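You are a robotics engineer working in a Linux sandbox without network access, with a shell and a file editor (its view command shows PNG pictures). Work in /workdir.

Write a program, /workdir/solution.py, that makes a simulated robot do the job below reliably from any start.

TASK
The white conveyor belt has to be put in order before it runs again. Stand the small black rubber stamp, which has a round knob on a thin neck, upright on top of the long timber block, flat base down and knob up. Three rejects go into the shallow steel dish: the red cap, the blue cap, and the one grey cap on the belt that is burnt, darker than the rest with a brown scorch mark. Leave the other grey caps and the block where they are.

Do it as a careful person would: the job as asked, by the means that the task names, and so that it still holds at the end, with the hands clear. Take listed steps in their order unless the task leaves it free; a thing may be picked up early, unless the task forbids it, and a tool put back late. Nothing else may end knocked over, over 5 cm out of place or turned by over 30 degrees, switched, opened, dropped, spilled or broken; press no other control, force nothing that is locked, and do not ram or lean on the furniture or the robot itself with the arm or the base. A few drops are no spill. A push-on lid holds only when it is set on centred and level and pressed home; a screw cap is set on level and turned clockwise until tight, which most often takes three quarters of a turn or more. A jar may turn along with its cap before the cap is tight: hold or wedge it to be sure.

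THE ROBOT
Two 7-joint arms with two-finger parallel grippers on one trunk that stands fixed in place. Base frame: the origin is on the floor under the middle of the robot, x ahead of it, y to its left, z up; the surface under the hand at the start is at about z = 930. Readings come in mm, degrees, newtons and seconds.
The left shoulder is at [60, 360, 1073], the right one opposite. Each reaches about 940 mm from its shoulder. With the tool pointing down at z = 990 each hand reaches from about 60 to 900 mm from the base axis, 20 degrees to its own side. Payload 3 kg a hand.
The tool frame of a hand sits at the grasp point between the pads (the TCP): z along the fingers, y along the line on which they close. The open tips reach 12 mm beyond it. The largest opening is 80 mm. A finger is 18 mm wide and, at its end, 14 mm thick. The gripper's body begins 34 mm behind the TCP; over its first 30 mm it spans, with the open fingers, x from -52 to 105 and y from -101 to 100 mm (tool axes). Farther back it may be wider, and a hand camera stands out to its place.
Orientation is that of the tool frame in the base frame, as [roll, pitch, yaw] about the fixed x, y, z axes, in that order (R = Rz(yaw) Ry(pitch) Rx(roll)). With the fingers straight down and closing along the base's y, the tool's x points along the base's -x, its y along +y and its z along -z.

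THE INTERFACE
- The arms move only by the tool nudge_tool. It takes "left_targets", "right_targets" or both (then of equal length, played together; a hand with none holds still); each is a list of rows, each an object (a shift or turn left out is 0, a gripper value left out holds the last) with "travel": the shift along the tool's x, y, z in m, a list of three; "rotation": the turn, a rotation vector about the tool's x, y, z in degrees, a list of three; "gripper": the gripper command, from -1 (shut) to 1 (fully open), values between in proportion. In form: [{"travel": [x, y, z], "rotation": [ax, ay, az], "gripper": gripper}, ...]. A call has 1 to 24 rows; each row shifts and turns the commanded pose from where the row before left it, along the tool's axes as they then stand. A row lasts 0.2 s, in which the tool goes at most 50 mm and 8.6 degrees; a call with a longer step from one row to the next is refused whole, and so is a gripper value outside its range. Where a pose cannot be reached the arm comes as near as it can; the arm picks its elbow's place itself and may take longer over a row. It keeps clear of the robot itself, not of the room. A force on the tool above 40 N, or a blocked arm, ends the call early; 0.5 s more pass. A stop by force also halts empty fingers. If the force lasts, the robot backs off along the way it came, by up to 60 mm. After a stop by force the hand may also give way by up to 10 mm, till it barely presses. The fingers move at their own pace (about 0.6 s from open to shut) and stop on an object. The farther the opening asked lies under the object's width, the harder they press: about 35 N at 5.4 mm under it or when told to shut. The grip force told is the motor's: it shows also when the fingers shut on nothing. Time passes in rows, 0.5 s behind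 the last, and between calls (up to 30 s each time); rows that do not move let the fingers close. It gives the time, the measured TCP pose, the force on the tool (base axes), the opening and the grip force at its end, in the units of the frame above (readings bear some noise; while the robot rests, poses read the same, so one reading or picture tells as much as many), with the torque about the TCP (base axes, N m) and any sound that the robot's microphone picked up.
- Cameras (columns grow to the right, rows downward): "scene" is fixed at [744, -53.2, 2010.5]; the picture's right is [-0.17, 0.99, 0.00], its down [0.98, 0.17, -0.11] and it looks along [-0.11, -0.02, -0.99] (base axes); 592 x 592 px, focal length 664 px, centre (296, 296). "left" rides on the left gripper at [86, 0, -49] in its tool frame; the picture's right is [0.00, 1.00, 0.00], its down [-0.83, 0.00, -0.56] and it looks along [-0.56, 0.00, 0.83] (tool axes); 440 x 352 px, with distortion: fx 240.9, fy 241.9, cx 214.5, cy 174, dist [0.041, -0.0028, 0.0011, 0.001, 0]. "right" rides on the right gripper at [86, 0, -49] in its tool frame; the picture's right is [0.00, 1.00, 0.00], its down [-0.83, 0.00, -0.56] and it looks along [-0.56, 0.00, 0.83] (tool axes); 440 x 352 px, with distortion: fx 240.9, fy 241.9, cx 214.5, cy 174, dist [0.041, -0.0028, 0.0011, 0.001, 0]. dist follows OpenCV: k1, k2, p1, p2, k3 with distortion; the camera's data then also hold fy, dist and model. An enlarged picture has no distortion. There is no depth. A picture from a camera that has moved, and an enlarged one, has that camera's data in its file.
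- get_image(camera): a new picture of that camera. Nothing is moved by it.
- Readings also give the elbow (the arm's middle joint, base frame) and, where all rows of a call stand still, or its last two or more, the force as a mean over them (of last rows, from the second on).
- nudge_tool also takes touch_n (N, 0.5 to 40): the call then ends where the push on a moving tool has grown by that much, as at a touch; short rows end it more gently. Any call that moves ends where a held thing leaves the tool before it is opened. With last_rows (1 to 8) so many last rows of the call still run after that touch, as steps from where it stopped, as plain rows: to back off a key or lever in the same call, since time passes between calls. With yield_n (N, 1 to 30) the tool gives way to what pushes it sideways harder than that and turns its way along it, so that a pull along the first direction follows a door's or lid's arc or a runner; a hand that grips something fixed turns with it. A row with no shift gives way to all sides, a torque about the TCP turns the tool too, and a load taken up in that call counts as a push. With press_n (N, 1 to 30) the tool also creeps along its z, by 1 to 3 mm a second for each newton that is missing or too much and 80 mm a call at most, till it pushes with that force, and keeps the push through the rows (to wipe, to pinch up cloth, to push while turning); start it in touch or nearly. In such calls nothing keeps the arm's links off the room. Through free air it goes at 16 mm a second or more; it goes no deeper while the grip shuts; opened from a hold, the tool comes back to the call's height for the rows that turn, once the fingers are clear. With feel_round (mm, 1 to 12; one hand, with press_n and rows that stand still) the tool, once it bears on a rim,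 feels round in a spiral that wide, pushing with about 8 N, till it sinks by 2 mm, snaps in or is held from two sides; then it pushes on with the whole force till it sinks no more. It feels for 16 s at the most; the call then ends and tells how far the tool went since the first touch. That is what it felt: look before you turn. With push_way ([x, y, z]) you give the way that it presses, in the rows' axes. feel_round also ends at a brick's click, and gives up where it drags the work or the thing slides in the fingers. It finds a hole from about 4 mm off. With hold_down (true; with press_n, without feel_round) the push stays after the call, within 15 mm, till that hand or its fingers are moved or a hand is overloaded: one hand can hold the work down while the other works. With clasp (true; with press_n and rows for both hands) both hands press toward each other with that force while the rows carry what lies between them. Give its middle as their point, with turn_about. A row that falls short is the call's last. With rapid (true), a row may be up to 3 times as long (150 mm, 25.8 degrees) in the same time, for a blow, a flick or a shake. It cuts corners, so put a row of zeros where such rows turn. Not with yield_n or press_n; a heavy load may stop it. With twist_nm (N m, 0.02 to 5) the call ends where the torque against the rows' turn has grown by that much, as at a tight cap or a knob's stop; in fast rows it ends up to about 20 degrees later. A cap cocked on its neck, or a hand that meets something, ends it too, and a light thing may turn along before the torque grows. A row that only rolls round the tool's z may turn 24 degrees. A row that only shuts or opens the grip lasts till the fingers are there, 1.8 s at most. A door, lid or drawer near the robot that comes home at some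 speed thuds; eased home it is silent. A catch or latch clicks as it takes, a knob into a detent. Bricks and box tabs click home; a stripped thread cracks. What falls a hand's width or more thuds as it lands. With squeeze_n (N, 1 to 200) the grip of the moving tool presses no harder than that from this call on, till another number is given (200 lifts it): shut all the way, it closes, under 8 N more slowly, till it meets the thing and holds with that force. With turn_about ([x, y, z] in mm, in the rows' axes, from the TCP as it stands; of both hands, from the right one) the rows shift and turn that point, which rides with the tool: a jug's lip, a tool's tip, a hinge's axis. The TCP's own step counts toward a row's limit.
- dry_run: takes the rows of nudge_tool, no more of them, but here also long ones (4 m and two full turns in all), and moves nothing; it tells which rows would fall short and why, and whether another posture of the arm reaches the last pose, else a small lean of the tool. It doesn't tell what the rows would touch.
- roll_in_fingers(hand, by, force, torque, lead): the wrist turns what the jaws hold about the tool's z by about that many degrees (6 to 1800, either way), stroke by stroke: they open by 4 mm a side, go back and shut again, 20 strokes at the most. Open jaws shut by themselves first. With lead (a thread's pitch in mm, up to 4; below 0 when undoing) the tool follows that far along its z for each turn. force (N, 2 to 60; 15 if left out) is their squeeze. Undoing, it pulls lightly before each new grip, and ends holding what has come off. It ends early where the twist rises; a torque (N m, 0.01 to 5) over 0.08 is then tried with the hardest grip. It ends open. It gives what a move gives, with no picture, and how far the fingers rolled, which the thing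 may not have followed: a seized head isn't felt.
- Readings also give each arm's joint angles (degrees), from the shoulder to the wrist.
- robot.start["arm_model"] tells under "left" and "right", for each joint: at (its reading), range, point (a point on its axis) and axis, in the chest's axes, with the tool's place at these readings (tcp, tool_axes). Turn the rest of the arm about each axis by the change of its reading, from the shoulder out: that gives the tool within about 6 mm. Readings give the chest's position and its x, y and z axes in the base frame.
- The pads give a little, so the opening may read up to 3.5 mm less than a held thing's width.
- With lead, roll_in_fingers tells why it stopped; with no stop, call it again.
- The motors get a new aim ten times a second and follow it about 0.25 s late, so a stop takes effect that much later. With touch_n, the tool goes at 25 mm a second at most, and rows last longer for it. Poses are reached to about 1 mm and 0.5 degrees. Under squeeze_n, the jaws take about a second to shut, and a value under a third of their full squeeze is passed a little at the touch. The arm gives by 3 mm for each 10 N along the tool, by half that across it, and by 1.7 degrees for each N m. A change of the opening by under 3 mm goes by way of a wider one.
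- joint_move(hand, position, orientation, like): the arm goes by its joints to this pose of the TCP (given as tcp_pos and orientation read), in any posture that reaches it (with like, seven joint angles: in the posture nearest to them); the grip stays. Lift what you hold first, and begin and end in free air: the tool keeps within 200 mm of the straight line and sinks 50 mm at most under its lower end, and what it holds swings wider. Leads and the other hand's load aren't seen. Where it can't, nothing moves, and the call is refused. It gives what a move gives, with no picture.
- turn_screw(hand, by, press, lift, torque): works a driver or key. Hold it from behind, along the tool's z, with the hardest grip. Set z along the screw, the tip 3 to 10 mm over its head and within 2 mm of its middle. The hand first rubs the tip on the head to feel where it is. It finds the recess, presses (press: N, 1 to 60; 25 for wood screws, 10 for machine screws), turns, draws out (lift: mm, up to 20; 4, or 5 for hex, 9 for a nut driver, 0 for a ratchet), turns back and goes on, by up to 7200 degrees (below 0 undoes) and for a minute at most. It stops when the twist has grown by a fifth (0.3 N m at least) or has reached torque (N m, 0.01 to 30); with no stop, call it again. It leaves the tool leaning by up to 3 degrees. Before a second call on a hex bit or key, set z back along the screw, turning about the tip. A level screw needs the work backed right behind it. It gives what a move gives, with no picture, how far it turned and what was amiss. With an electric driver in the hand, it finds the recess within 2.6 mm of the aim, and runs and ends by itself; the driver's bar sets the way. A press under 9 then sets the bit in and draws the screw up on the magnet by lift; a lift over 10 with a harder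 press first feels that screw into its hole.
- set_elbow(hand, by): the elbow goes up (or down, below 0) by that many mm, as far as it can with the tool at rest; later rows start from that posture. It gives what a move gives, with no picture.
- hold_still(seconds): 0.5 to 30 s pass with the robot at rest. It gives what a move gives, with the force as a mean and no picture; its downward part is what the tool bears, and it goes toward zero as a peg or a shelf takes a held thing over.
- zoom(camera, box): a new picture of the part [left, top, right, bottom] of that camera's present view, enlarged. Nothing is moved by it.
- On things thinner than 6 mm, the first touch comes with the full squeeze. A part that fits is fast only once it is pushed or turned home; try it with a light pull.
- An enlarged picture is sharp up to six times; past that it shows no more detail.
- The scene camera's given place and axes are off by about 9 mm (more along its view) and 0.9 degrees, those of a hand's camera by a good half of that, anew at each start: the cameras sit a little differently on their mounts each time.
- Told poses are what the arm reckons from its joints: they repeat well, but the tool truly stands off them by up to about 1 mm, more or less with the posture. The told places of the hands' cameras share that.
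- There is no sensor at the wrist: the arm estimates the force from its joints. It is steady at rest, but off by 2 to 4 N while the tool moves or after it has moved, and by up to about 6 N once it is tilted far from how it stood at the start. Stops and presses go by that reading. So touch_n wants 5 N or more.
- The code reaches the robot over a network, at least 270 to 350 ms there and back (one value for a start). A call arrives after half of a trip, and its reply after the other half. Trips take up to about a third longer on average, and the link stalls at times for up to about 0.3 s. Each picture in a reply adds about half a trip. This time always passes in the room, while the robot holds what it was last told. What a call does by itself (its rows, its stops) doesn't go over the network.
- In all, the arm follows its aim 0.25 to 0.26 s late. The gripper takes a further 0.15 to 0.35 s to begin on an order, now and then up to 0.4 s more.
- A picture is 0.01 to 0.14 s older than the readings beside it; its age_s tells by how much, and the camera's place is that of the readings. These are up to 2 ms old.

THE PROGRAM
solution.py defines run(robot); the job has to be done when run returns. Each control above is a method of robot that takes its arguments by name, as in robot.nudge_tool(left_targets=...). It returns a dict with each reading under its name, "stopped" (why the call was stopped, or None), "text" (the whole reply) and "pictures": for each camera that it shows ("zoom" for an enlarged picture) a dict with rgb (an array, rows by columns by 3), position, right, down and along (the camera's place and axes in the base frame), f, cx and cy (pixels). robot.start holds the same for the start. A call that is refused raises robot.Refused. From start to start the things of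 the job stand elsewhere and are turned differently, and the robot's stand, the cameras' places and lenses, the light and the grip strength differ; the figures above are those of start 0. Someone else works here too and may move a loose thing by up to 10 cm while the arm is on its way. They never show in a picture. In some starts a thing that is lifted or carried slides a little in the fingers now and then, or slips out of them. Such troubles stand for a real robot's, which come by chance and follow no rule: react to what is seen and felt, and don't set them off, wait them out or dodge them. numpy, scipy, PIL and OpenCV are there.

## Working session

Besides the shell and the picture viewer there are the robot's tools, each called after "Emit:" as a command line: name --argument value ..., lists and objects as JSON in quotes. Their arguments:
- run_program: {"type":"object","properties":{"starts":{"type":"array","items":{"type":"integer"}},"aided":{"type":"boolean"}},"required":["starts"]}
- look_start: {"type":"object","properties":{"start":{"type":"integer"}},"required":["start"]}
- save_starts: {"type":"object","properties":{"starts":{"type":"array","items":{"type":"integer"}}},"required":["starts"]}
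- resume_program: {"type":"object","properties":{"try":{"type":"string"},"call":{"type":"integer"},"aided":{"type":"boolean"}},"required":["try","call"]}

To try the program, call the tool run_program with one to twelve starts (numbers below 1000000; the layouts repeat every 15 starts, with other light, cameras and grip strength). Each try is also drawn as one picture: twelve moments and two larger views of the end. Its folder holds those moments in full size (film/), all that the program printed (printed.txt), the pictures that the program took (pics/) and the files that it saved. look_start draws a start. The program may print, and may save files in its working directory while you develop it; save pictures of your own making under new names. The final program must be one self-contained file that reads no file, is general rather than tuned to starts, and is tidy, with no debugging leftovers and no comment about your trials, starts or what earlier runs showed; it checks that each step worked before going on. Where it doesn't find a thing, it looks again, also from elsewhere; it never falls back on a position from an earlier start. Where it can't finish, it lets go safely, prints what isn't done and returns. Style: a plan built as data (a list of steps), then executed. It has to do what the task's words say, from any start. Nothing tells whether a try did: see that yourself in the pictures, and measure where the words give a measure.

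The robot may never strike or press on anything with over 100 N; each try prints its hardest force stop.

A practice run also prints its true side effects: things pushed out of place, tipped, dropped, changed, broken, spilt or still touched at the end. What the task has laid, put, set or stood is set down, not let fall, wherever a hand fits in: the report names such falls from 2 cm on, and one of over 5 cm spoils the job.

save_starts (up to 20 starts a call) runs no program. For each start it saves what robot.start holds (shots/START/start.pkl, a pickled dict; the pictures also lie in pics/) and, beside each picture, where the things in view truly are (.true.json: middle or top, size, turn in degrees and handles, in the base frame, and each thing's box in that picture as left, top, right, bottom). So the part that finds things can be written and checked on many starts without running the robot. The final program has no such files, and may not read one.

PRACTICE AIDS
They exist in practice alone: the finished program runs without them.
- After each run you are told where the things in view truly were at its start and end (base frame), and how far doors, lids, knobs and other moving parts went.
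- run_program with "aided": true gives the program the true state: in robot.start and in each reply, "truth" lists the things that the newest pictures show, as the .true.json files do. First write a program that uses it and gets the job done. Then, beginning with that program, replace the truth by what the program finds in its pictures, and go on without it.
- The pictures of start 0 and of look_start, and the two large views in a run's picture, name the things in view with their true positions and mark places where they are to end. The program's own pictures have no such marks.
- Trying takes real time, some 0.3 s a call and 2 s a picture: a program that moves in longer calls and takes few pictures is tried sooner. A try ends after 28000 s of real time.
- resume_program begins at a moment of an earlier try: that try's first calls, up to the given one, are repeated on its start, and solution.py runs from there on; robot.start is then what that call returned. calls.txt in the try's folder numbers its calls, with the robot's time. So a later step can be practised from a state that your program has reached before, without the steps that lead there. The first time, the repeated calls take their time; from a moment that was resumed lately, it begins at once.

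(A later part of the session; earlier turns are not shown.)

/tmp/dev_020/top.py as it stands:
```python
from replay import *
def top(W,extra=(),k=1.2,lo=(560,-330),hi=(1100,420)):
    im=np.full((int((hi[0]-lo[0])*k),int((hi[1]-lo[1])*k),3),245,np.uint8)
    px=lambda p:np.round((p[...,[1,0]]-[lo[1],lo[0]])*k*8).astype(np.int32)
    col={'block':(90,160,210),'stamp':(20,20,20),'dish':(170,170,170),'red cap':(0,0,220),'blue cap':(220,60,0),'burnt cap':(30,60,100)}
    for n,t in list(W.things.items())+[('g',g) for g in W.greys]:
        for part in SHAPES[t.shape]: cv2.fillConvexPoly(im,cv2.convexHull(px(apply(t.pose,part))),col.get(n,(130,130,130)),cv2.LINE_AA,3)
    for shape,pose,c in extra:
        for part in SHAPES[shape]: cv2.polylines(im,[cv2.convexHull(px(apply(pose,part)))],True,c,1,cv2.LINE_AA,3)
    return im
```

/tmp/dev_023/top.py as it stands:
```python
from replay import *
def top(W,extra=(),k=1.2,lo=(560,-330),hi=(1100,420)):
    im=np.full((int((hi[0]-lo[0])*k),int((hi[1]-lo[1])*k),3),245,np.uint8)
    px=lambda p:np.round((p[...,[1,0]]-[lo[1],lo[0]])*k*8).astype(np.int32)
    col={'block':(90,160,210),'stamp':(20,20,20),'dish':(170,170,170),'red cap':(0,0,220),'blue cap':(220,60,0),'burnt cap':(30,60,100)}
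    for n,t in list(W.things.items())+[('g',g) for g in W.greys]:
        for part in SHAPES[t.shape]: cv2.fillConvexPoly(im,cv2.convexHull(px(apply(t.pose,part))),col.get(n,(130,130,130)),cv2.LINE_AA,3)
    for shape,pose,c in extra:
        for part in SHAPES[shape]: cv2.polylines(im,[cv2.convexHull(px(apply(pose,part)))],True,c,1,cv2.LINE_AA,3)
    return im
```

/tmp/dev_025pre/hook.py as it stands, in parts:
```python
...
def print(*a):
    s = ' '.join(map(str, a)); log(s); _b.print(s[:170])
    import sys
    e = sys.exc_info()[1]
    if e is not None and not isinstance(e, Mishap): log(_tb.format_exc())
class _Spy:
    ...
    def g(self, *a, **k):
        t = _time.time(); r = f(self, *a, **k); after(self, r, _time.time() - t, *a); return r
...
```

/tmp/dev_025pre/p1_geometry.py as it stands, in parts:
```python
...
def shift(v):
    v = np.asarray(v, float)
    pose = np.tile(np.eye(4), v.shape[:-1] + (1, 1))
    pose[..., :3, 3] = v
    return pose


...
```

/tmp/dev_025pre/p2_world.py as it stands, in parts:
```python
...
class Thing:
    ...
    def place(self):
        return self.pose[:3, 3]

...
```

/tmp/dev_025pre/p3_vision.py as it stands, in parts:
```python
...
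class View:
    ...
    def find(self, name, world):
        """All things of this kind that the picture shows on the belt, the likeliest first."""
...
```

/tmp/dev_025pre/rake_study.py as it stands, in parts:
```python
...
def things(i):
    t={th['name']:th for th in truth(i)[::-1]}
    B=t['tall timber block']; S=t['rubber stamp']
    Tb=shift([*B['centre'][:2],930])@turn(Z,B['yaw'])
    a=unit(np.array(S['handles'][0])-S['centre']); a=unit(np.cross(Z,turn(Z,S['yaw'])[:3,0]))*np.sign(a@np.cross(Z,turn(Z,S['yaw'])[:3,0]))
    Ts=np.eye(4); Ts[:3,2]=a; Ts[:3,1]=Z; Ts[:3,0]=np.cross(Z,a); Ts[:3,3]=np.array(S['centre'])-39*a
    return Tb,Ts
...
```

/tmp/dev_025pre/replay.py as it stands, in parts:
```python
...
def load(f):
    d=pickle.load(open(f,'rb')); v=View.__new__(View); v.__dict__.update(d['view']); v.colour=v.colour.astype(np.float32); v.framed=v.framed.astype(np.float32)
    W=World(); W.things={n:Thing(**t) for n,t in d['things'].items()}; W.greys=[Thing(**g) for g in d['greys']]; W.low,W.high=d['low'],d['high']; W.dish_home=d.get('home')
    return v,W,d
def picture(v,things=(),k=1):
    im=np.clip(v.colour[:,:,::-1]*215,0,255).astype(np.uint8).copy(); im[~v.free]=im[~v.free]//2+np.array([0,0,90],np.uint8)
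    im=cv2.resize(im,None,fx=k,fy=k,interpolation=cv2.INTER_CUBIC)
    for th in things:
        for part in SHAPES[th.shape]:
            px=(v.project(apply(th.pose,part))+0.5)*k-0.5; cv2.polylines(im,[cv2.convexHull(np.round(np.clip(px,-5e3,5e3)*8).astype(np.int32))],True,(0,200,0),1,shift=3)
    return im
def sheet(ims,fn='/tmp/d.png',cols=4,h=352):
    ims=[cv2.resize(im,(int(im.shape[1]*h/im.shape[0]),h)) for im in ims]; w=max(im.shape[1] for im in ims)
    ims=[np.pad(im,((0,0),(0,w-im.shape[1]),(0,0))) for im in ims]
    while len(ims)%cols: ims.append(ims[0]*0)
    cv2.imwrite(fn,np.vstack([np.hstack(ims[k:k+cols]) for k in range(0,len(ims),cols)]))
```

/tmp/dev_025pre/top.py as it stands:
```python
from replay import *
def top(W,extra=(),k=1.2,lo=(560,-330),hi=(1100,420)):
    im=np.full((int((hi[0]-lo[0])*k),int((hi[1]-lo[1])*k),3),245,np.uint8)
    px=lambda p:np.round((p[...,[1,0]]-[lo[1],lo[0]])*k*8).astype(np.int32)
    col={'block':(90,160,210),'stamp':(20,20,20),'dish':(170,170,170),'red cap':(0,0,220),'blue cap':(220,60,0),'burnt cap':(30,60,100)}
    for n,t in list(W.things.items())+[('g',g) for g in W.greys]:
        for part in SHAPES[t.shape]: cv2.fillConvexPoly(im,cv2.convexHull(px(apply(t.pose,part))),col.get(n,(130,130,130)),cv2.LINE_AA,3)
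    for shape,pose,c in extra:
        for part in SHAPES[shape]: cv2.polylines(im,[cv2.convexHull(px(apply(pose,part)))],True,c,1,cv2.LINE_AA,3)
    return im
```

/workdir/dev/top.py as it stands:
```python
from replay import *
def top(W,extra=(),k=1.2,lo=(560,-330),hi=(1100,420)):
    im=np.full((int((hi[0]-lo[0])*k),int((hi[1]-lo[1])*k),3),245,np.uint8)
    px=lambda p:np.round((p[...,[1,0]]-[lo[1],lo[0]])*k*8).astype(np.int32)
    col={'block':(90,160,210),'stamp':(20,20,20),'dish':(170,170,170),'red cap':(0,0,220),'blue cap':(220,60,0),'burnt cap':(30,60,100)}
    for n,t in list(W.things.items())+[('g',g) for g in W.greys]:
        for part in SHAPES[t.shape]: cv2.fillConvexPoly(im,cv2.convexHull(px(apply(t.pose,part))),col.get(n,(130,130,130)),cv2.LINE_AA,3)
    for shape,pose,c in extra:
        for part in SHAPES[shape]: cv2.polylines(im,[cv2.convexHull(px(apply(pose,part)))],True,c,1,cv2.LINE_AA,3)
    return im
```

View /tmp/d.png

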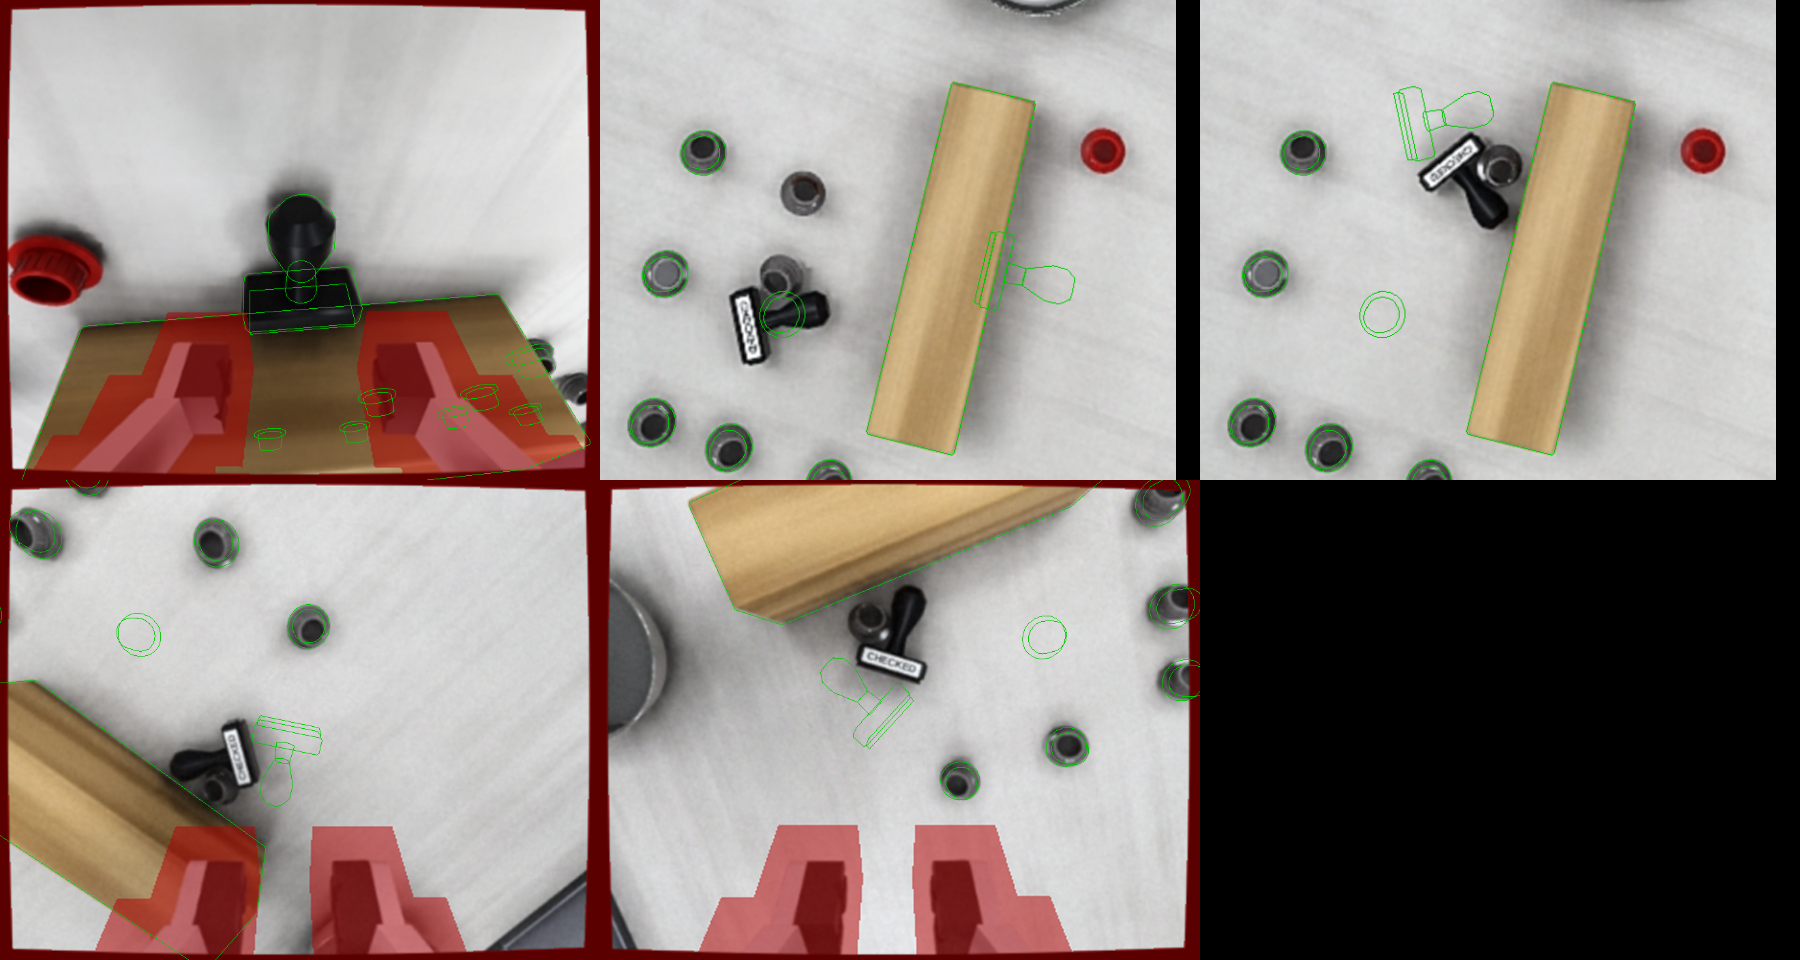

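```bash
cd /workdir/dev; cat > v_tmp.py <<'EOF'
from top import *
ims=[]
for n in (46,94,120,150):
    v,W,d=load('/workdir/runs/025_start145/view%03d.pkl'%n)
    im=picture(v,[W.things['block']]+W.greys,2)
    ims.append(im if n==46 else im[560:1184,150:900])
    print(n,[g.place[:2].round() for g in W.greys])
for f in sorted(glob.glob('/workdir/runs/025_start145/stroke*.pkl'))[:2]:
    s=pickle.load(open(f,'rb'))
    W.things={n:Thing(**t) for n,t in s['things'].items()}
    a=s['start']@s['hold']; b=shift(s['way'])@a
    ims.append(top(W,[('dish',a,(0,0,255)),('dish',b,(255,0,0))],lo=(660,-430),hi=(1200,320)))
sheet(ims,cols=3,h=500)
EOF
./py v_tmp.py; cat pred.py; ./py pred.py 025
```

```text
46 [array([1132., -125.]), array([ 815., -328.]), array([1038., -286.]), array([1034., -218.]), array([ 818., -234.]), array([1035., -129.]), array([ 921., -321.]), array([ 919., -215.])]
94 [array([1132., -125.]), array([ 815., -328.]), array([1038., -286.]), array([1034., -218.]), array([1035., -129.]), array([ 921., -321.]), array([ 919., -215.])]
120 [array([1132., -125.]), array([ 815., -328.]), array([1038., -286.]), array([1034., -218.]), array([1035., -129.]), array([ 921., -321.]), array([ 919., -215.])]
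150 [array([1132., -125.]), array([ 815., -328.]), array([1038., -286.]), array([1034., -218.]), array([1035., -129.]), array([ 921., -321.]), array([ 919., -215.])]
from top import *
import p6_rake,re,sys
start=pickle.load(open(glob.glob('/workdir/shots/*/start.pkl')[0],'rb'))
arms={h:Arm(h,start) for h in HANDS}
ims=[]
for f in sorted(glob.glob('/workdir/runs/%s_start*/stroke*.pkl'%sys.argv[1])):
    d=pickle.load(open(f,'rb')); folder=f.rsplit('/',1)[0]
    vs=[(int(g[-7:-4]),g) for g in glob.glob(folder+'/view???.pkl')]
    later=sorted(v for v in vs if v[0]>d['n1'])
    v,W,_=load(later[0][1]); W.things={n:Thing(**t) for n,t in d['things'].items()}
    act=None
    for n,g in later[:4]:
        v2,W2,_=load(g); s=v2.find('stamp',W2)
        if s: act=s[0]; break
    pl=RakePlanner(arms,W); dish=(d['start']@d['hold'])[None]
    tilt=np.degrees(np.arccos(dish[:,2,2])); dish=shift(dish[:,:3,3])@turn(Z,bearing(dish[:,:3,2]))@turn(Y,tilt); height=np.array([apply(dish[0],np.vstack(SHAPES['dish']))[:,2].min()-BELT_Z])
    im=top(W,[('dish',dish[0],(0,140,0)),('dish',shift(d['way'])@dish[0],(0,140,0))]+([('stamp',act.pose,(0,0,255))] if act else []),k=0.8,lo=(650,-260),hi=(1150,330))
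    out=[]
    for bt,c in ((26,(255,0,0)),(20,(200,0,200))):
        p6_rake.BLADE_TOP=bt
        ext,_=blades(tilt,height); after=pl.outcomes(dish,planar(d['way'])[None],ext)[:,0]
        for a in after:
            px=np.round(np.column_stack([a.imag+260,a.real-650])*0.8).astype(np.int32)
            cv2.line(im,tuple(px[4]),tuple(px[8]),c,1); cv2.line(im,tuple(px[6]),tuple(px[-1]),c,1)
        if act: out.append(np.abs(after[:,6]-planar(apply(act.pose,np.array([[0,0,10.]])))[0]).round())
    cv2.putText(im,f[18:-4]+' t%.0f h%.0f'%(tilt[0],height[0]),(3,14),0,0.5,(0,0,0)); ims.append(im); print(f[18:-4],d['n1']-d['n0'],out)
sheet(ims,cols=4,h=330)
start136/stroke076 8 [array([32., 17., 17.]), array([140., 133., 117.])]
start137/stroke095 9 [array([12., 12., 12.]), array([7., 7., 7.])]
start140/stroke093 10 [array([198., 198., 198.]), array([103., 191., 190.])]
start140/stroke147 4 []
start140/stroke196 10 [array([19., 25., 26.]), array([23., 17., 26.])]
start145/stroke075 8 [array([ 85., 101., 105.]), array([32., 25., 20.])]
start145/stroke102 8 [array([20., 27., 12.]), array([30., 33., 25.])]
start145/stroke130 8 [array([76., 21., 76.]), array([71., 27., 37.])]
start146/stroke095 9 []
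start148/stroke056 9 [array([26., 22., 20.]), array([ 30., 109.,  23.])]
start148/stroke096 11 [array([8., 8., 8.]), array([8., 8., 8.])]
start148/stroke152 10 [array([4., 6., 3.]), array([ 7., 12., 10.])]
```

View /tmp/d.png

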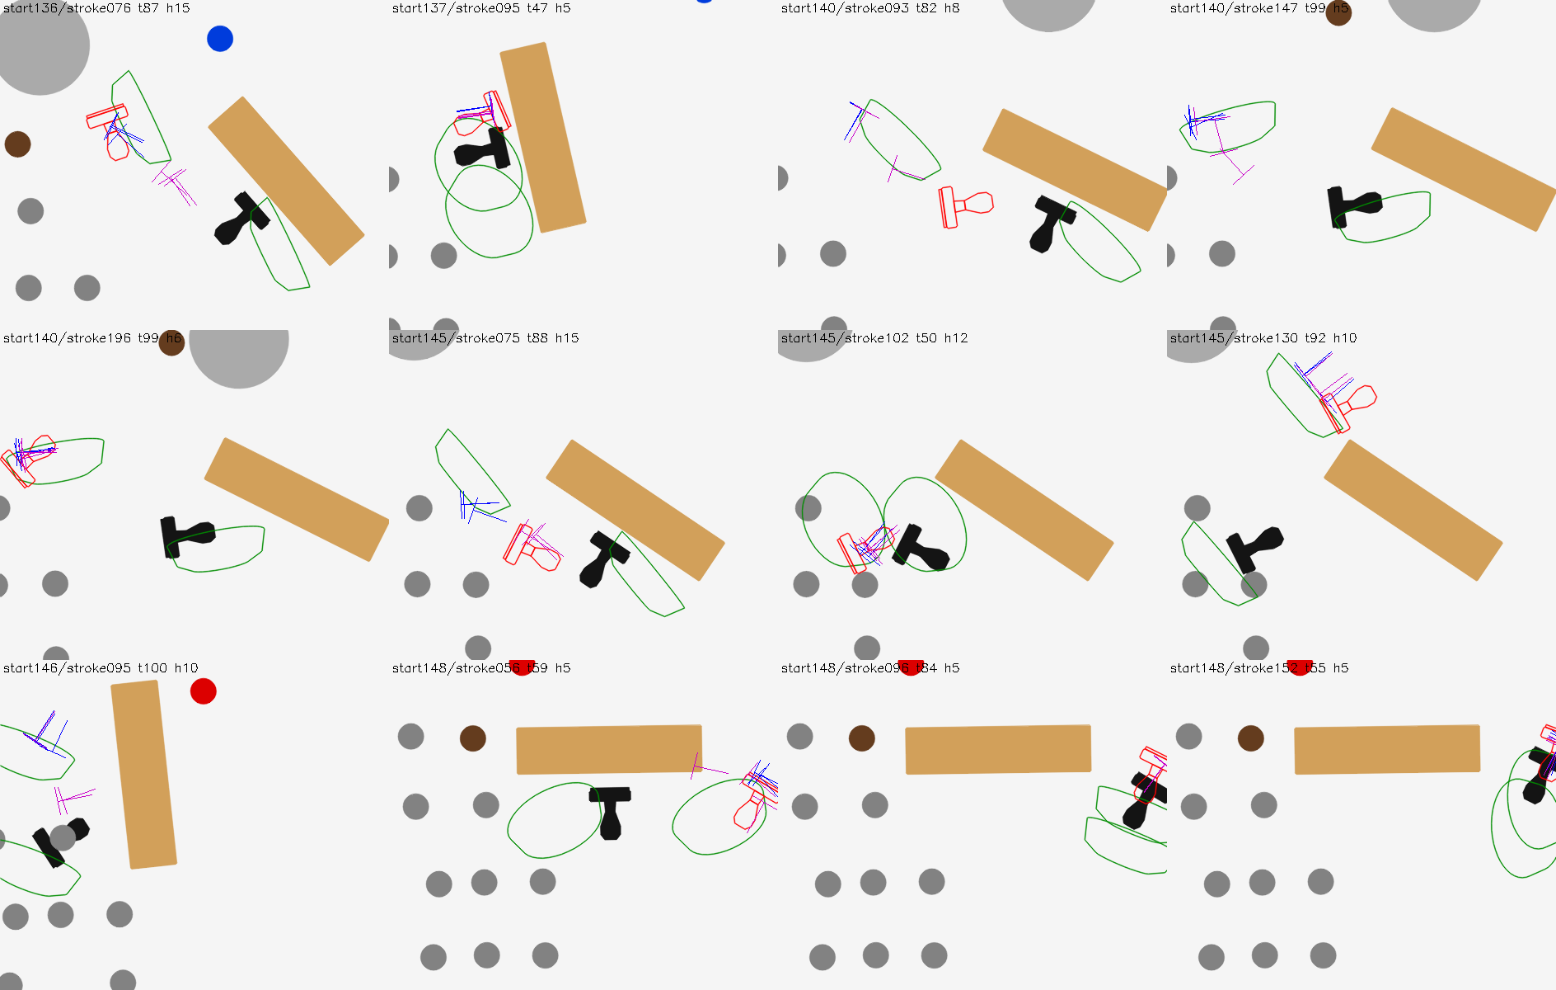

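```bash
cd /workdir/dev; ./py v_tmp.py >/dev/null; cat /workdir/runs/025_start137/log.txt | cut -c1-170 | head -40;  cat /workdir/runs/025_start148/log.txt | cut -c1-170 | head -60
```

```text
46:   spot burnt cap scene -
47:   spot burnt cap scene [ 820 -285  941] flat 0.84
47: stroke right way [-195.  -45.] cost 0.8 slack 11 skip 78 [-167  200 -238   56   44    5   80   28    9   10] 54s
47: stroke right way [-92. -22.] cost 1.3 slack 43 skip 38 [-167   94 -150   98   11    5  224  -36    9   10] 48s
47: stroke left way [-131.  -36.] cost 5.3 slack 6 skip 68 [196 136 102  93  81  15  94  36   2  -7] 55s
47: take red cap right belt 0.2
52:   spot red cap right [640 -78 941] flat 1.00
56:   held 38.7
60:   let go red cap [-0.7  0.3  0.1] 38.7
64:   spot red cap right [570  49 941] flat 1.00
64: take dish right home 3.0
73:   spot dish right [ 501 -461  930] flat 0.84 yaw 0
75: Trying to stand the stamp on the block: the right hand cannot go on: stopped in row 5 (right hand): the force on the tool changed by as much as was asked; the command
85:   spot dish right [ 501 -475  930] flat 0.80 yaw 0
85: stroke right way [-71. -16.] cost 0.9 slack 14 skip 68 [-167   73 -234   47   38    5   79   23    9    4] 14s
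85: stroke right way [-72. -14.] cost 1.3 slack 18 skip 38 [-169   73 -232   42   33    6  138  -29    9   -9] 17s
85: stroke left way [-133.  -37.] cost 5.3 slack 6 skip 68 [195 138 102  93  82  15  95  36   2 -10] 12s
85: take dish right home 6.4
91:   spot dish right [ 501 -475  930] flat 0.80 yaw 0
95:   held 4.9
100:   rake {'touch_n': 12} False [0.6 0.3] [-1.0, -0.5, -1.5]
108:   rake {'touch_n': 12.0} False [0.8 0.3] [0.1, -1.7, -2.8]
109:   let go dish [0.3 0.7 3.9] 4.9
116:   spot block scene [858 -27 930] flat 1.00
116:   spot stamp scene [814 -87 945] lyin 0.94
116:   spot dish scene [ 504 -464  930] flat 0.83 yaw 0
116:   spot red cap scene [568  50 941] flat 1.00
116:   spot blue cap scene [634 218 941] flat 1.00
116:   spot burnt cap scene [ 820 -285  941] flat 0.93
116: take stamp right block 2.8
121:   spot stamp right [813 -86 945] lyin 0.90
125:   held 28.3
129:   FLEW with stamp
133:   let go stamp [-0.4  0.2  0.5] 28.3
137:   spot stamp right [ 857  -26 1020] stan 0.95
137: take red cap right dish 4.8
144:   spot red cap right [569  49 941] flat 1.00
148:   held 39.3
153:   spot dish right [ 504 -464  930] flat 0.83 yaw 0
156:   let go red cap [ 1.1  0.2 -1. ] 39.3
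46:   spot burnt cap scene [ 768 -133  941] flat 0.92
46: stroke left way [ -5. 250.] cost 1.0 slack 23 skip 38 [ 91 250 207  59  68   5 257 -26   9 -10] 84s
46: stroke left way [ 19. 266.] cost 1.0 slack 11 skip 38 [ 86 267 192  58  63   6 232 -14   9   1] 58s
46: stroke right way [-21. 133.] cost 7.8 slack 44 skip 38 [-261  135 -185   65   52    6  106   23    4   10] 60s
46: take dish left home 0.6
52:   spot dish left [ 512 -179  930] flat 0.78 yaw 0
56:   held 4.4
59:   FLEW with dish
61:   rake {'touch_n': 12} False [1.1 0.1] [-1.2, -1.5, -2.0]
68:   FLEW with dish
69:   rake {'touch_n': 12.0} False [1.  0.1] [-0.3, 2.0, -2.5]
70:   let go dish [1.2 0.6 4.1] 4.4
78:   spot block scene [785  74 930] flat 1.00
78:   spot stamp scene -
78:   spot dish scene [ 511 -177  930] flat 0.73 yaw -0
78:   spot red cap scene [654 -59 941] flat 1.00
78:   spot blue cap scene [600 199 941] flat 1.00
78:   spot burnt cap scene [ 768 -133  941] flat 0.99
83:   spot stamp left [834 312 945] lyin 0.93
83: stroke left way [-47.  17.] cost 0.3 slack 48 skip 38 [160  50 158  84  50   5 217 -31   9  10] 7s
83: stroke left way [-46.  20.] cost 0.3 slack 53 skip 38 [156  50 174  80  50   5 150  22   9  -8] 7s
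83: stroke right None None 12s
83: take dish left home 2.4
92:   spot dish left [ 512 -173  930] flat 0.67 yaw -0
96:   held 4.4
103:   rake {'touch_n': 12} False [1.  0.4] [-0.6, -2.1, -2.1]
113:   rake {'touch_n': 12.0} False [0.3 0.5] [-0.7, 0.7, -2.6]
114:   let go dish [0.9 0.3 3.1] 4.4
121:   spot block scene [785  74 930] flat 1.00
121:   spot stamp scene [793 324 945] lyin 0.82
121:   spot dish scene [ 510 -177  930] flat 0.70 yaw -0
121:   spot red cap scene [654 -59 941] flat 1.00
121:   spot blue cap scene [600 199 941] flat 1.00
121:   spot burnt cap scene [ 768 -133  941] flat 0.98
121: stroke left way [-50.   5.] cost 1.3 slack 94 skip 38 [174  50 216  75  50   5 238 -27   9  10] 25s
121: stroke left way [-50.   3.] cost 1.3 slack 18 skip 38 [177  50 123  89  50   5 139  35   9  -7] 27s
121: stroke right way [-21.  46.] cost 3.5 slack 23 skip 38 [-246   50  -80   65    1    5  285  -35    9    7] 17s
121: take dish left home 1.3
126:   spot dish left [ 512 -174  930] flat 0.67 yaw -0
129: Trying to stand the stamp on the block: the fingers shut to 0 mm on the dish
140:   spot dish left [ 494 -246  930] flat 0.83 yaw -0
140: stroke left way [-44.  24.] cost 1.3 slack 48 skip 38 [151  50 274  55  50   5 214  19   9   9] 41s
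140: stroke left way [-49.  12.] cost 1.3 slack 43 skip 38 [166  50 119  63  50   5 127  17   9  -6] 26s
140: stroke right way [-21.  45.] cost 3.4 slack 23 skip 38 [-245   50  -80   66    0    5  285  -35    9    9] 20s
140: take dish left home 1.9
148:   spot dish left [ 494 -246  930] flat 0.83 yaw -0
152:   held 4.4
158:   rake {'touch_n': 12} False [0.3 0.2] [-1.1, -1.8, -1.9]
168:   rake {'touch_n': 12.0} False [0.5 0.3] [-0.9, -0.5, -3.0]
169:   let go dish [0.6 0.4 2.2] 4.4
176:   spot block scene [785  74 930] flat 1.00
176:   spot stamp scene [758 342 945] lyin 0.89
176:   spot dish scene [ 496 -247  930] flat 0.63 yaw -0
176:   spot red cap scene [654 -59 941] flat 1.00
176:   spot blue cap scene [600 199 941] flat 1.00
176:   spot burnt cap scene [ 768 -133  941] flat 0.99
176: take stamp left belt 1.4
181:   spot stamp left [757 341 945] lyin 1.00
185:   held 28.8
192:   let go stamp [ 0.1 -0.3 -0. ] 28.8
```

View /tmp/d.png

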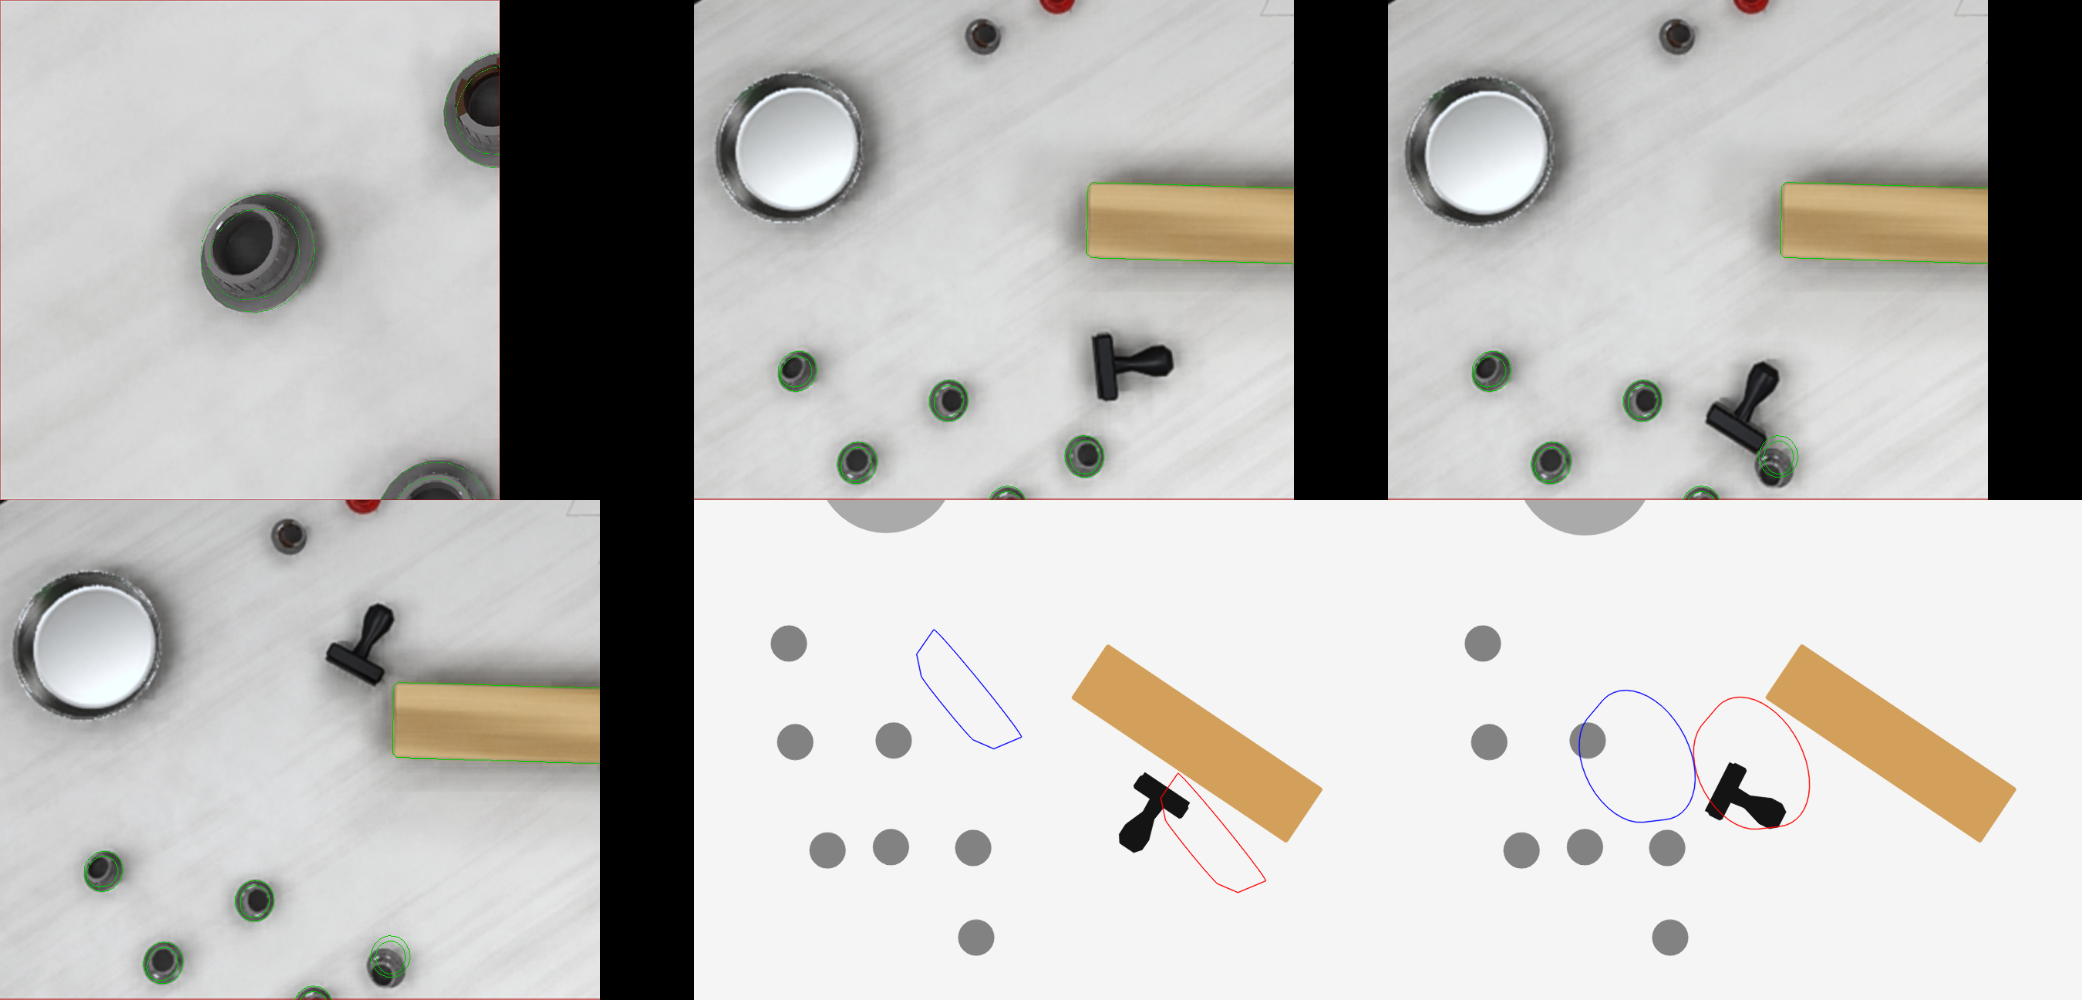

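```bash
cd /workdir/dev; ls /workdir/runs/025_start145/film /workdir/runs/025_start145/pics | tr '\n' ' '; cat > v_tmp.py <<'EOF'
from top import *
ims=[]
for f in sorted(glob.glob('/workdir/runs/025_start145/view*.pkl')):
    v,W,d=load(f)
    if 'block' in W.things:
        print(f[-7:-4],v.camera,sorted(tuple(c.place[:2].round().astype(int).tolist()) for c in v.find('grey cap',W)))
import cv2
fs=sorted(glob.glob('/workdir/runs/025_start145/film/*.png'))
print(fs)
sheet([cv2.imread(fs[0]),cv2.imread(fs[-1])]+[cv2.imread(f) for f in fs if 'end' in f][:2],cols=2,h=800)
EOF
./py v_tmp.py
```

```text
/workdir/runs/025_start145/film: 00_0s.png 01_20s.png 02_43s.png 03_64s.png 04_137s.png 05_171s.png 06_216s.png 07_277s.png 08_357s.png 09_416s.png 10_506s.png 11_585s.png  /workdir/runs/025_start145/pics: 000_left.json 000_left.png 000_right.json 000_right.png 000_scene.json 000_scene.png 005_scene.json 005_scene.png 010_left.json 010_left.png 013_left.json 013_left.png 017_left.json 017_left.png 021_left.json 021_left.png 025_left.json 025_left.png 035_right.json 035_right.png 039_right.json 039_right.png 043_right.json 043_right.png 046_right.json 046_right.png 050_right.json 050_right.png 057_scene.json 057_scene.png 058_zoom.json 058_zoom.png 064_right.json 064_right.png 079_right.json 079_right.png 088_left.json 088_left.png 116_scene.json 116_scene.png 121_right.json 121_right.png 145_scene.json 145_scene.png 152_right.json 152_right.png 178_scene.json 178_scene.png 183_left.json 183_left.png 194_scene.json 194_scene.png 201_left.json 201_left.png 210_right.json 210_right.png 220_right.json 220_right.png 227_right.json 227_right.png 236_left.json 236_left.png 243_left.json 243_left.png 250_left.json 250_left.png 259_right.json 259_right.png 269_right.json 269_right.png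 277_right.json 277_right.png 280_scene.json 280_scene.png 281_zoom.json 281_zoom.png 282_zoom.json 282_zoom.png 283_zoom.json 283_zoom.png 284_zoom.json 284_zoom.png 285_zoom.json 285_zoom.png 045 scene [(815, -328), (818, -234), (919, -215), (921, -321), (1035, -129)]
046 scene [(815, -327), (819, -235)]
051 right [(812, -325), (817, -235), (912, -215), (913, -319), (1020, -134)]
063 right [(626, 5)]
071 left [(811, -323)]
094 scene [(626, 7), (815, -328), (919, -215), (921, -321), (1035, -129)]
098 right [(624, 1), (807, -329), (906, -218), (907, -323), (1018, -134), (1124, -297)]
120 scene [(626, 7), (815, -328), (919, -215), (921, -321)]
126 right [(630, -6)]
150 scene [(626, 7), (815, -328), (919, -215), (921, -321), (1042, -139)]
155 left []
165 scene [(626, 7), (815, -328), (919, -215), (921, -321), (1042, -138)]
172 left [(1038, -135), (1144, -211), (1149, -126)]
180 right [(625, 7)]
189 right []
196 right []
204 left []
211 left []
218 left []
226 right [(623, 5)]
236 right []
243 right []
246 scene [(815, -328), (919, -215), (921, -321), (1042, -139)]
247 scene []
248 scene []
249 scene []
250 scene []
251 scene []
['/workdir/runs/025_start145/film/00_0s.png', '/workdir/runs/025_start145/film/01_20s.png', '/workdir/runs/025_start145/film/02_43s.png', '/workdir/runs/025_start145/film/03_64s.png', '/workdir/runs/025_start145/film/04_137s.png', '/workdir/runs/025_start145/film/05_171s.png', '/workdir/runs/025_start145/film/06_216s.png', '/workdir/runs/025_start145/film/07_277s.png', '/workdir/runs/025_start145/film/08_357s.png', '/workdir/runs/025_start145/film/09_416s.png', '/workdir/runs/025_start145/film/10_506s.png', '/workdir/runs/025_start145/film/11_585s.png']
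```

```bash
cd /workdir/dev; cat > v_tmp.py <<'EOF'
from top import *
P='/workdir/runs/025_start145/'
a=cv2.imread(P+'pics/057_scene.png'); b=cv2.imread(P+'pics/280_scene.png')
ims=[cv2.resize(i[470:592,130:330],None,fx=4,fy=4,interpolation=cv2.INTER_CUBIC) for i in (a,b)]
ims+=[cv2.imread(P+'pics/201_left.png'),cv2.imread(P+'pics/152_right.png')]
sheet(ims,cols=2,h=488)
EOF
./py v_tmp.py; grep -l "moulded cap" /workdir/shots/10/*/*.json /workdir/shots/10/*.json 2>/dev/null | head; 
```

```text
/workdir/shots/10/pics/000_left.true.json
/workdir/shots/10/pics/000_right.true.json
/workdir/shots/10/pics/000_scene.true.json
```

View /tmp/d.png

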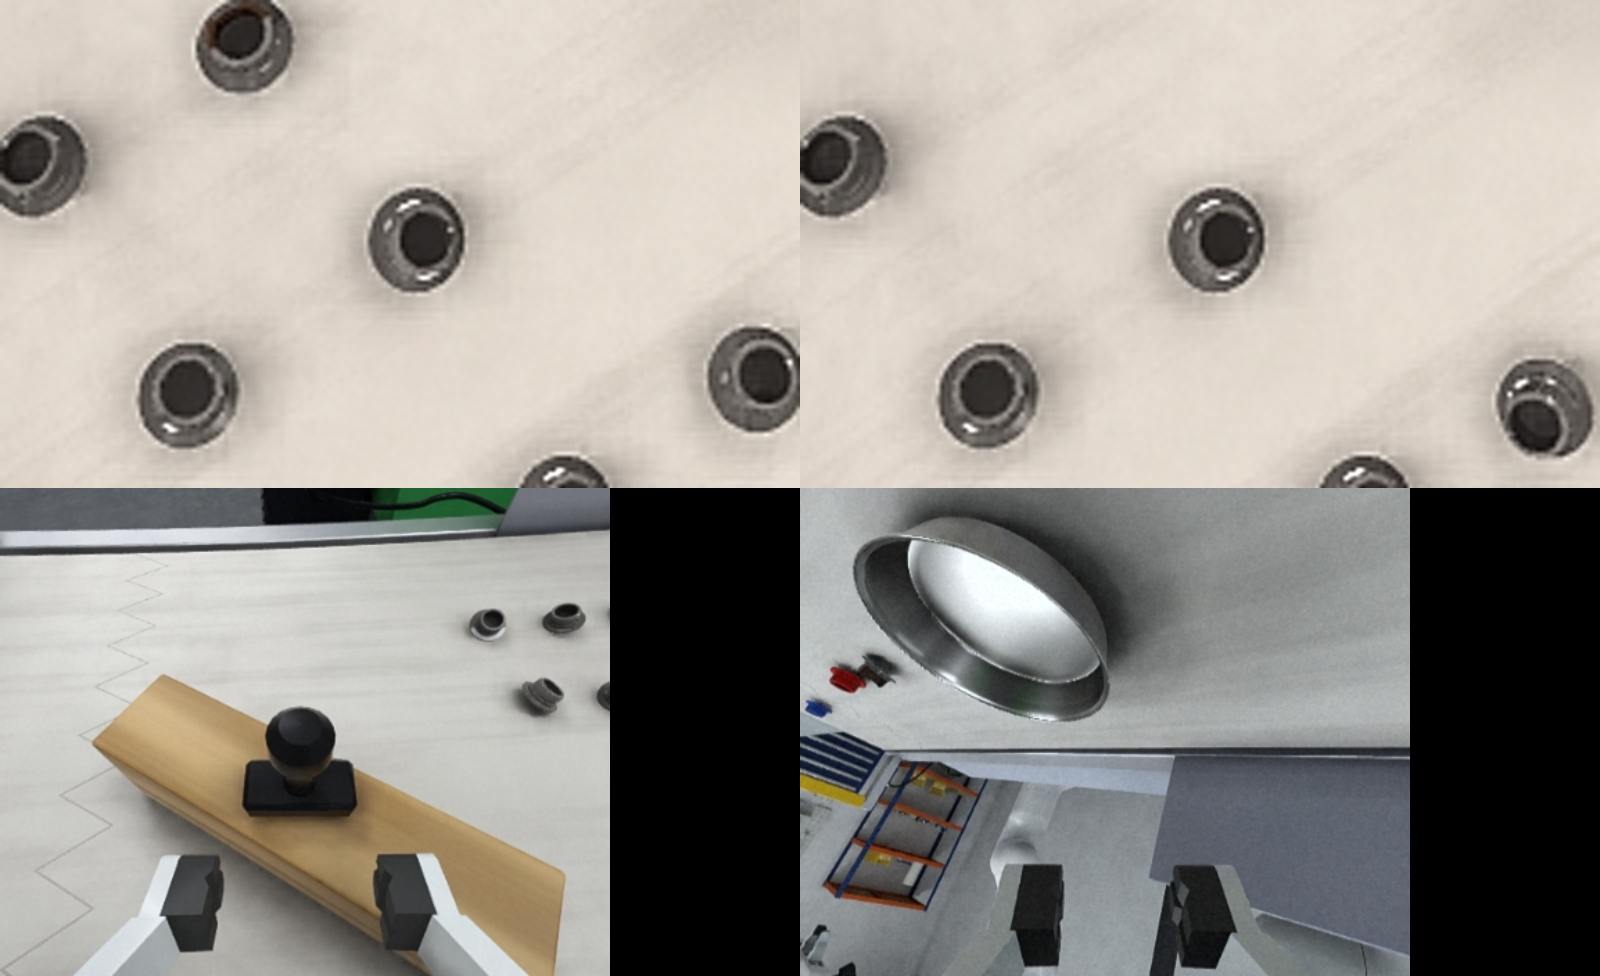

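```bash
cd /workdir/dev; cat slips.py; for r in 023 024 025; do ./py slips.py $r; done; grep -h -B0 -A6 "take stamp" /workdir/runs/02[345]_start*/log.txt | grep -E "held|let go stamp" | awk '{print $2,$NF}' | tr '\n' ' '
```

```text
import sys,pickle,glob,re,numpy as np
np.set_printoptions(precision=0,suppress=True,linewidth=200)
for d in sorted(glob.glob('/workdir/runs/%s_start*'%sys.argv[1]),key=lambda d:int(d.split('start')[1])):
    try: tr=pickle.load(open(d+'/trace.pkl','rb'))
    except Exception: continue
    log=[l.rstrip().split(': ',1) for l in open(d+'/log.txt') if re.match(r'\d+: ',l)]
    takes=[(int(n),t.split()) for n,t in log if t.startswith('take')]; helds=[(int(n),t) for n,t in log if t.startswith('  held')]
    print(d[-12:],'lifts:',' '.join([t for m,t in takes if m<=n][-1][1][:3] for n,_ in helds)[:150])
    for k,(n,name,r) in enumerate(tr):
        if r['stopped'] and 'left the tool' in r['stopped']:
            t=[t for m,t in takes if m<n][-1]; h='left' if 'left' in t else 'right'
            n0=[m for m,_ in helds if m<=n]; n0=n0[-1] if n0 else 0; t0=[q['t'] for m,_,q in tr if m==n0]
            print('    lost',t[1],h,'call',n,name,'(+%d calls, %.0f s)'%(n-n0,r['t']-t0[0] if t0 else -1),'from',np.array(tr[k-1][2][h+'_tcp_pos']),'to',np.array(r[h+'_tcp_pos']),np.array(r[h+'_orientation']),'w',tr[k-1][2][h+'_width'],r[h+'_width'],'F',tr[k-1][2][h+'_gripper_force'])
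/023_start31 lifts: red dis sta sta red blu bur
/023_start35 lifts: dis sta sta red red blu bur
/023_start40 lifts: bur dis dis
    lost dish right call 150 nudge_tool (+6 calls, 14 s) from [ 956. -189. 1043.] to [ 920. -193. 1044.] [-134.   46. -147.] w 2.5 0.0 F 35.7
/023_start43 lifts: dis dis dis sta sta red blu blu blu blu blu blu blu blu blu blu blu blu blu blu blu blu bur blu
    lost dish left call 124 nudge_tool (+28 calls, 39 s) from [ 492. -112. 1194.] to [ 492. -112. 1000.] [163.  -8.  19.] w 2.5 0.0 F 25.9
    lost blue left call 461 nudge_tool (+10 calls, 12 s) from [570.  50. 977.] to [570.  50. 976.] [180.  -7. 160.] w 28.4 0.0 F 0.0
/023_start46 lifts: red dis dis dis dis sta sta sta dis red blu bur
    lost dish left call 80 nudge_tool (+3 calls, 7 s) from [ 756.  -66. 1060.] to [ 875.   58. 1058.] [-179.   57.  136.] w 5.1 0.0 F 28.7
/023_start50 lifts: dis sta sta red blu bur
/023_start80 lifts: dis dis dis dis sta sta dis red blu bur
    lost dish left call 81 nudge_tool (+2 calls, 4 s) from [837. -81. 993.] to [ 824. -106. 1027.] [147.  20.  81.] w 2.6 0.0 F 35.9
/023_start85 lifts: bur dis sta sta red blu bur
/024_start91 lifts: red dis dis dis blu dis dis sta sta sta red blu bur
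    lost dish left call 105 nudge_tool (+2 calls, 2 s) from [ 730. -100.  998.] to [ 735.  -94. 1019.] [148. -14.  33.] w 2.5 0.0 F 21.0
    lost stamp left call 255 nudge_tool (+1 calls, 3 s) from [613. -44. 976.] to [ 593.  -31. 1154.] [-180.  -12.  134.] w 29.2 0.0 F 21.0
024_start105 lifts: sta red blu bur
024_start106 lifts: red dis sta sta sta dis red blu bur bur
    lost stamp right call 107 nudge_tool (+2 calls, 3 s) from [886. -65. 981.] to [737. -78. 982.] [-175.   24.  179.] w 29.2 0.0 F 28.3
    lost burnt right call 322 nudge_tool (+3 calls, 3 s) from [ 643.   56. 1026.] to [ 658.   -7. 1025.] [-180.   -7. -167.] w 36.3 0.0 F 27.6
024_start107 lifts: sta red blu bur
024_start108 lifts: sta red blu bur
024_start109 lifts: sta red blu blu bur
    lost blue right call 130 nudge_tool (+5 calls, 12 s) from [ 611. -472. 1101.] to [ 610. -471. 1005.] [ 180.   -7. -120.] w 37.5 0.0 F 35.3
024_start110 lifts: dis sta sta red blu bur
024_start111 lifts: sta red blu blu bur
024_start112 lifts: sta red blu blu bur
024_start115 lifts: bur dis dis dis sta red blu bur
    lost dish left call 78 nudge_tool (+2 calls, 3 s) from [ 583. -161. 1000.] to [ 658. -163. 1037.] [148.   8.  69.] w 4.3 0.0 F 29.1
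    lost dish left call 110 nudge_tool (+10 calls, 27 s) from [ 828. -139. 1099.] to [ 598. -154. 1001.] [160. -30.  28.] w 4.9 0.0 F 28.6
024_start118 lifts: dis sta sta red blu bur
    lost stamp left call 138 nudge_tool (+4 calls, 10 s) from [ 539.  -55. 1177.] to [539. -54. 978.] [180.  24.  61.] w 28.8 0.0 F 44.0
024_start130 lifts: bur dis sta sta red blu bur
025_start136 lifts: red dis sta sta sta red blu bur
    lost stamp left call 134 joint_move (+2 calls, 5 s) from [ 634.  216. 1177.] to [ 767.  171. 1222.] [-154.    8.  168.] w 29.1 0.0 F 37.2
    lost stamp left call 156 nudge_tool (+24 calls, 49 s) from [667. 200. 947.] to [665. 200. 977.] [-180.  -24. -171.] w 29.1 0.0 F 37.0
025_start137 lifts: red dis sta red blu bur
025_start138 lifts: sta red blu bur
025_start140 lifts: dis dis bur dis dis dis sta sta dis red blu blu bur
    lost stamp right call 229 nudge_tool (+1 calls, 2 s) from [ 825. -193.  977.] to [ 806. -199. 1161.] [180. -24. -49.] w 29.2 0.0 F 22.1
    lost blue right call 323 nudge_tool (+5 calls, 7 s) from [ 647. -284. 1004.] to [ 661. -358. 1004.] [-180.   -0.   90.] w 38.1 0.0 F 21.3
025_start141 lifts: sta red blu blu bur
025_start142 lifts: sta red blu bur
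025_start143 lifts: blu sta red blu bur
025_start144 lifts: sta sta red blu bur
    lost stamp left call 58 nudge_tool (+1 calls, 3 s) from [871. 268. 982.] to [ 825.  274. 1148.] [170.  12.  89.] w 28.1 0.0 F 27.4
025_start145 lifts: bur dis dis dis sta red blu bur
025_start146 lifts: sta bur dis red blu bur
    lost stamp left call 62 joint_move (+3 calls, 6 s) from [ 769.   30. 1182.] to [ 771.   18. 1188.] [-154.   18.  153.] w 25.7 0.0 F 38.1
025_start148 lifts: dis dis dis sta sta red blu bur
025_start149 lifts: sta red blu blu bur
held 29.2 let 29.2 held 29.0 let 29.0 held 28.8 let 28.8 held 29.0 let 29.0 held 29.2 let 29.2 held 28.8 let 28.4 held 28.9 let 28.9 held 28.9 let 28.6 held 28.9 let 28.9 held 28.9 let 28.9 held 29.0 let 29.0 held 29.0 let 29.0 held 29.0 let 29.0 held 28.5 let 28.5 held 28.8 let 28.8 held 28.9 let 28.9 held 29.2 Trying held held 28.9 let 28.9 held 28.9 let 28.5 held 28.2 let 28.2 held 29.0 let 29.0 held 28.3 let 28.3 held 29.1 let 29.0 held 29.1 let 29.1 held 29.0 let 29.0 held 28.9 let 28.9 held 28.6 let 28.4 held 28.8 Trying held held 28.6 let 28.3 held 28.9 let 28.9 held 28.9 let 28.5 held 29.2 let 29.2 held 29.2 Trying held held 29.2 let 28.5 held 29.1 let 29.1 held 29.1 Trying held Trying held held 29.1 let 28.9 held 28.3 let 28.3 held 28.9 let 28.9 held 29.2 Trying held held 29.2 let 29.2 held 28.9 let 28.9 held 29.0 let 29.0 held 28.5 let 28.5 held 28.1 Trying held held 29.2 let 28.9 held 29.0 let 29.0 held 25.7 Trying held held 28.8 let 28.8 held 28.8 let 28.8 held 28.9 let 28.6 
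```

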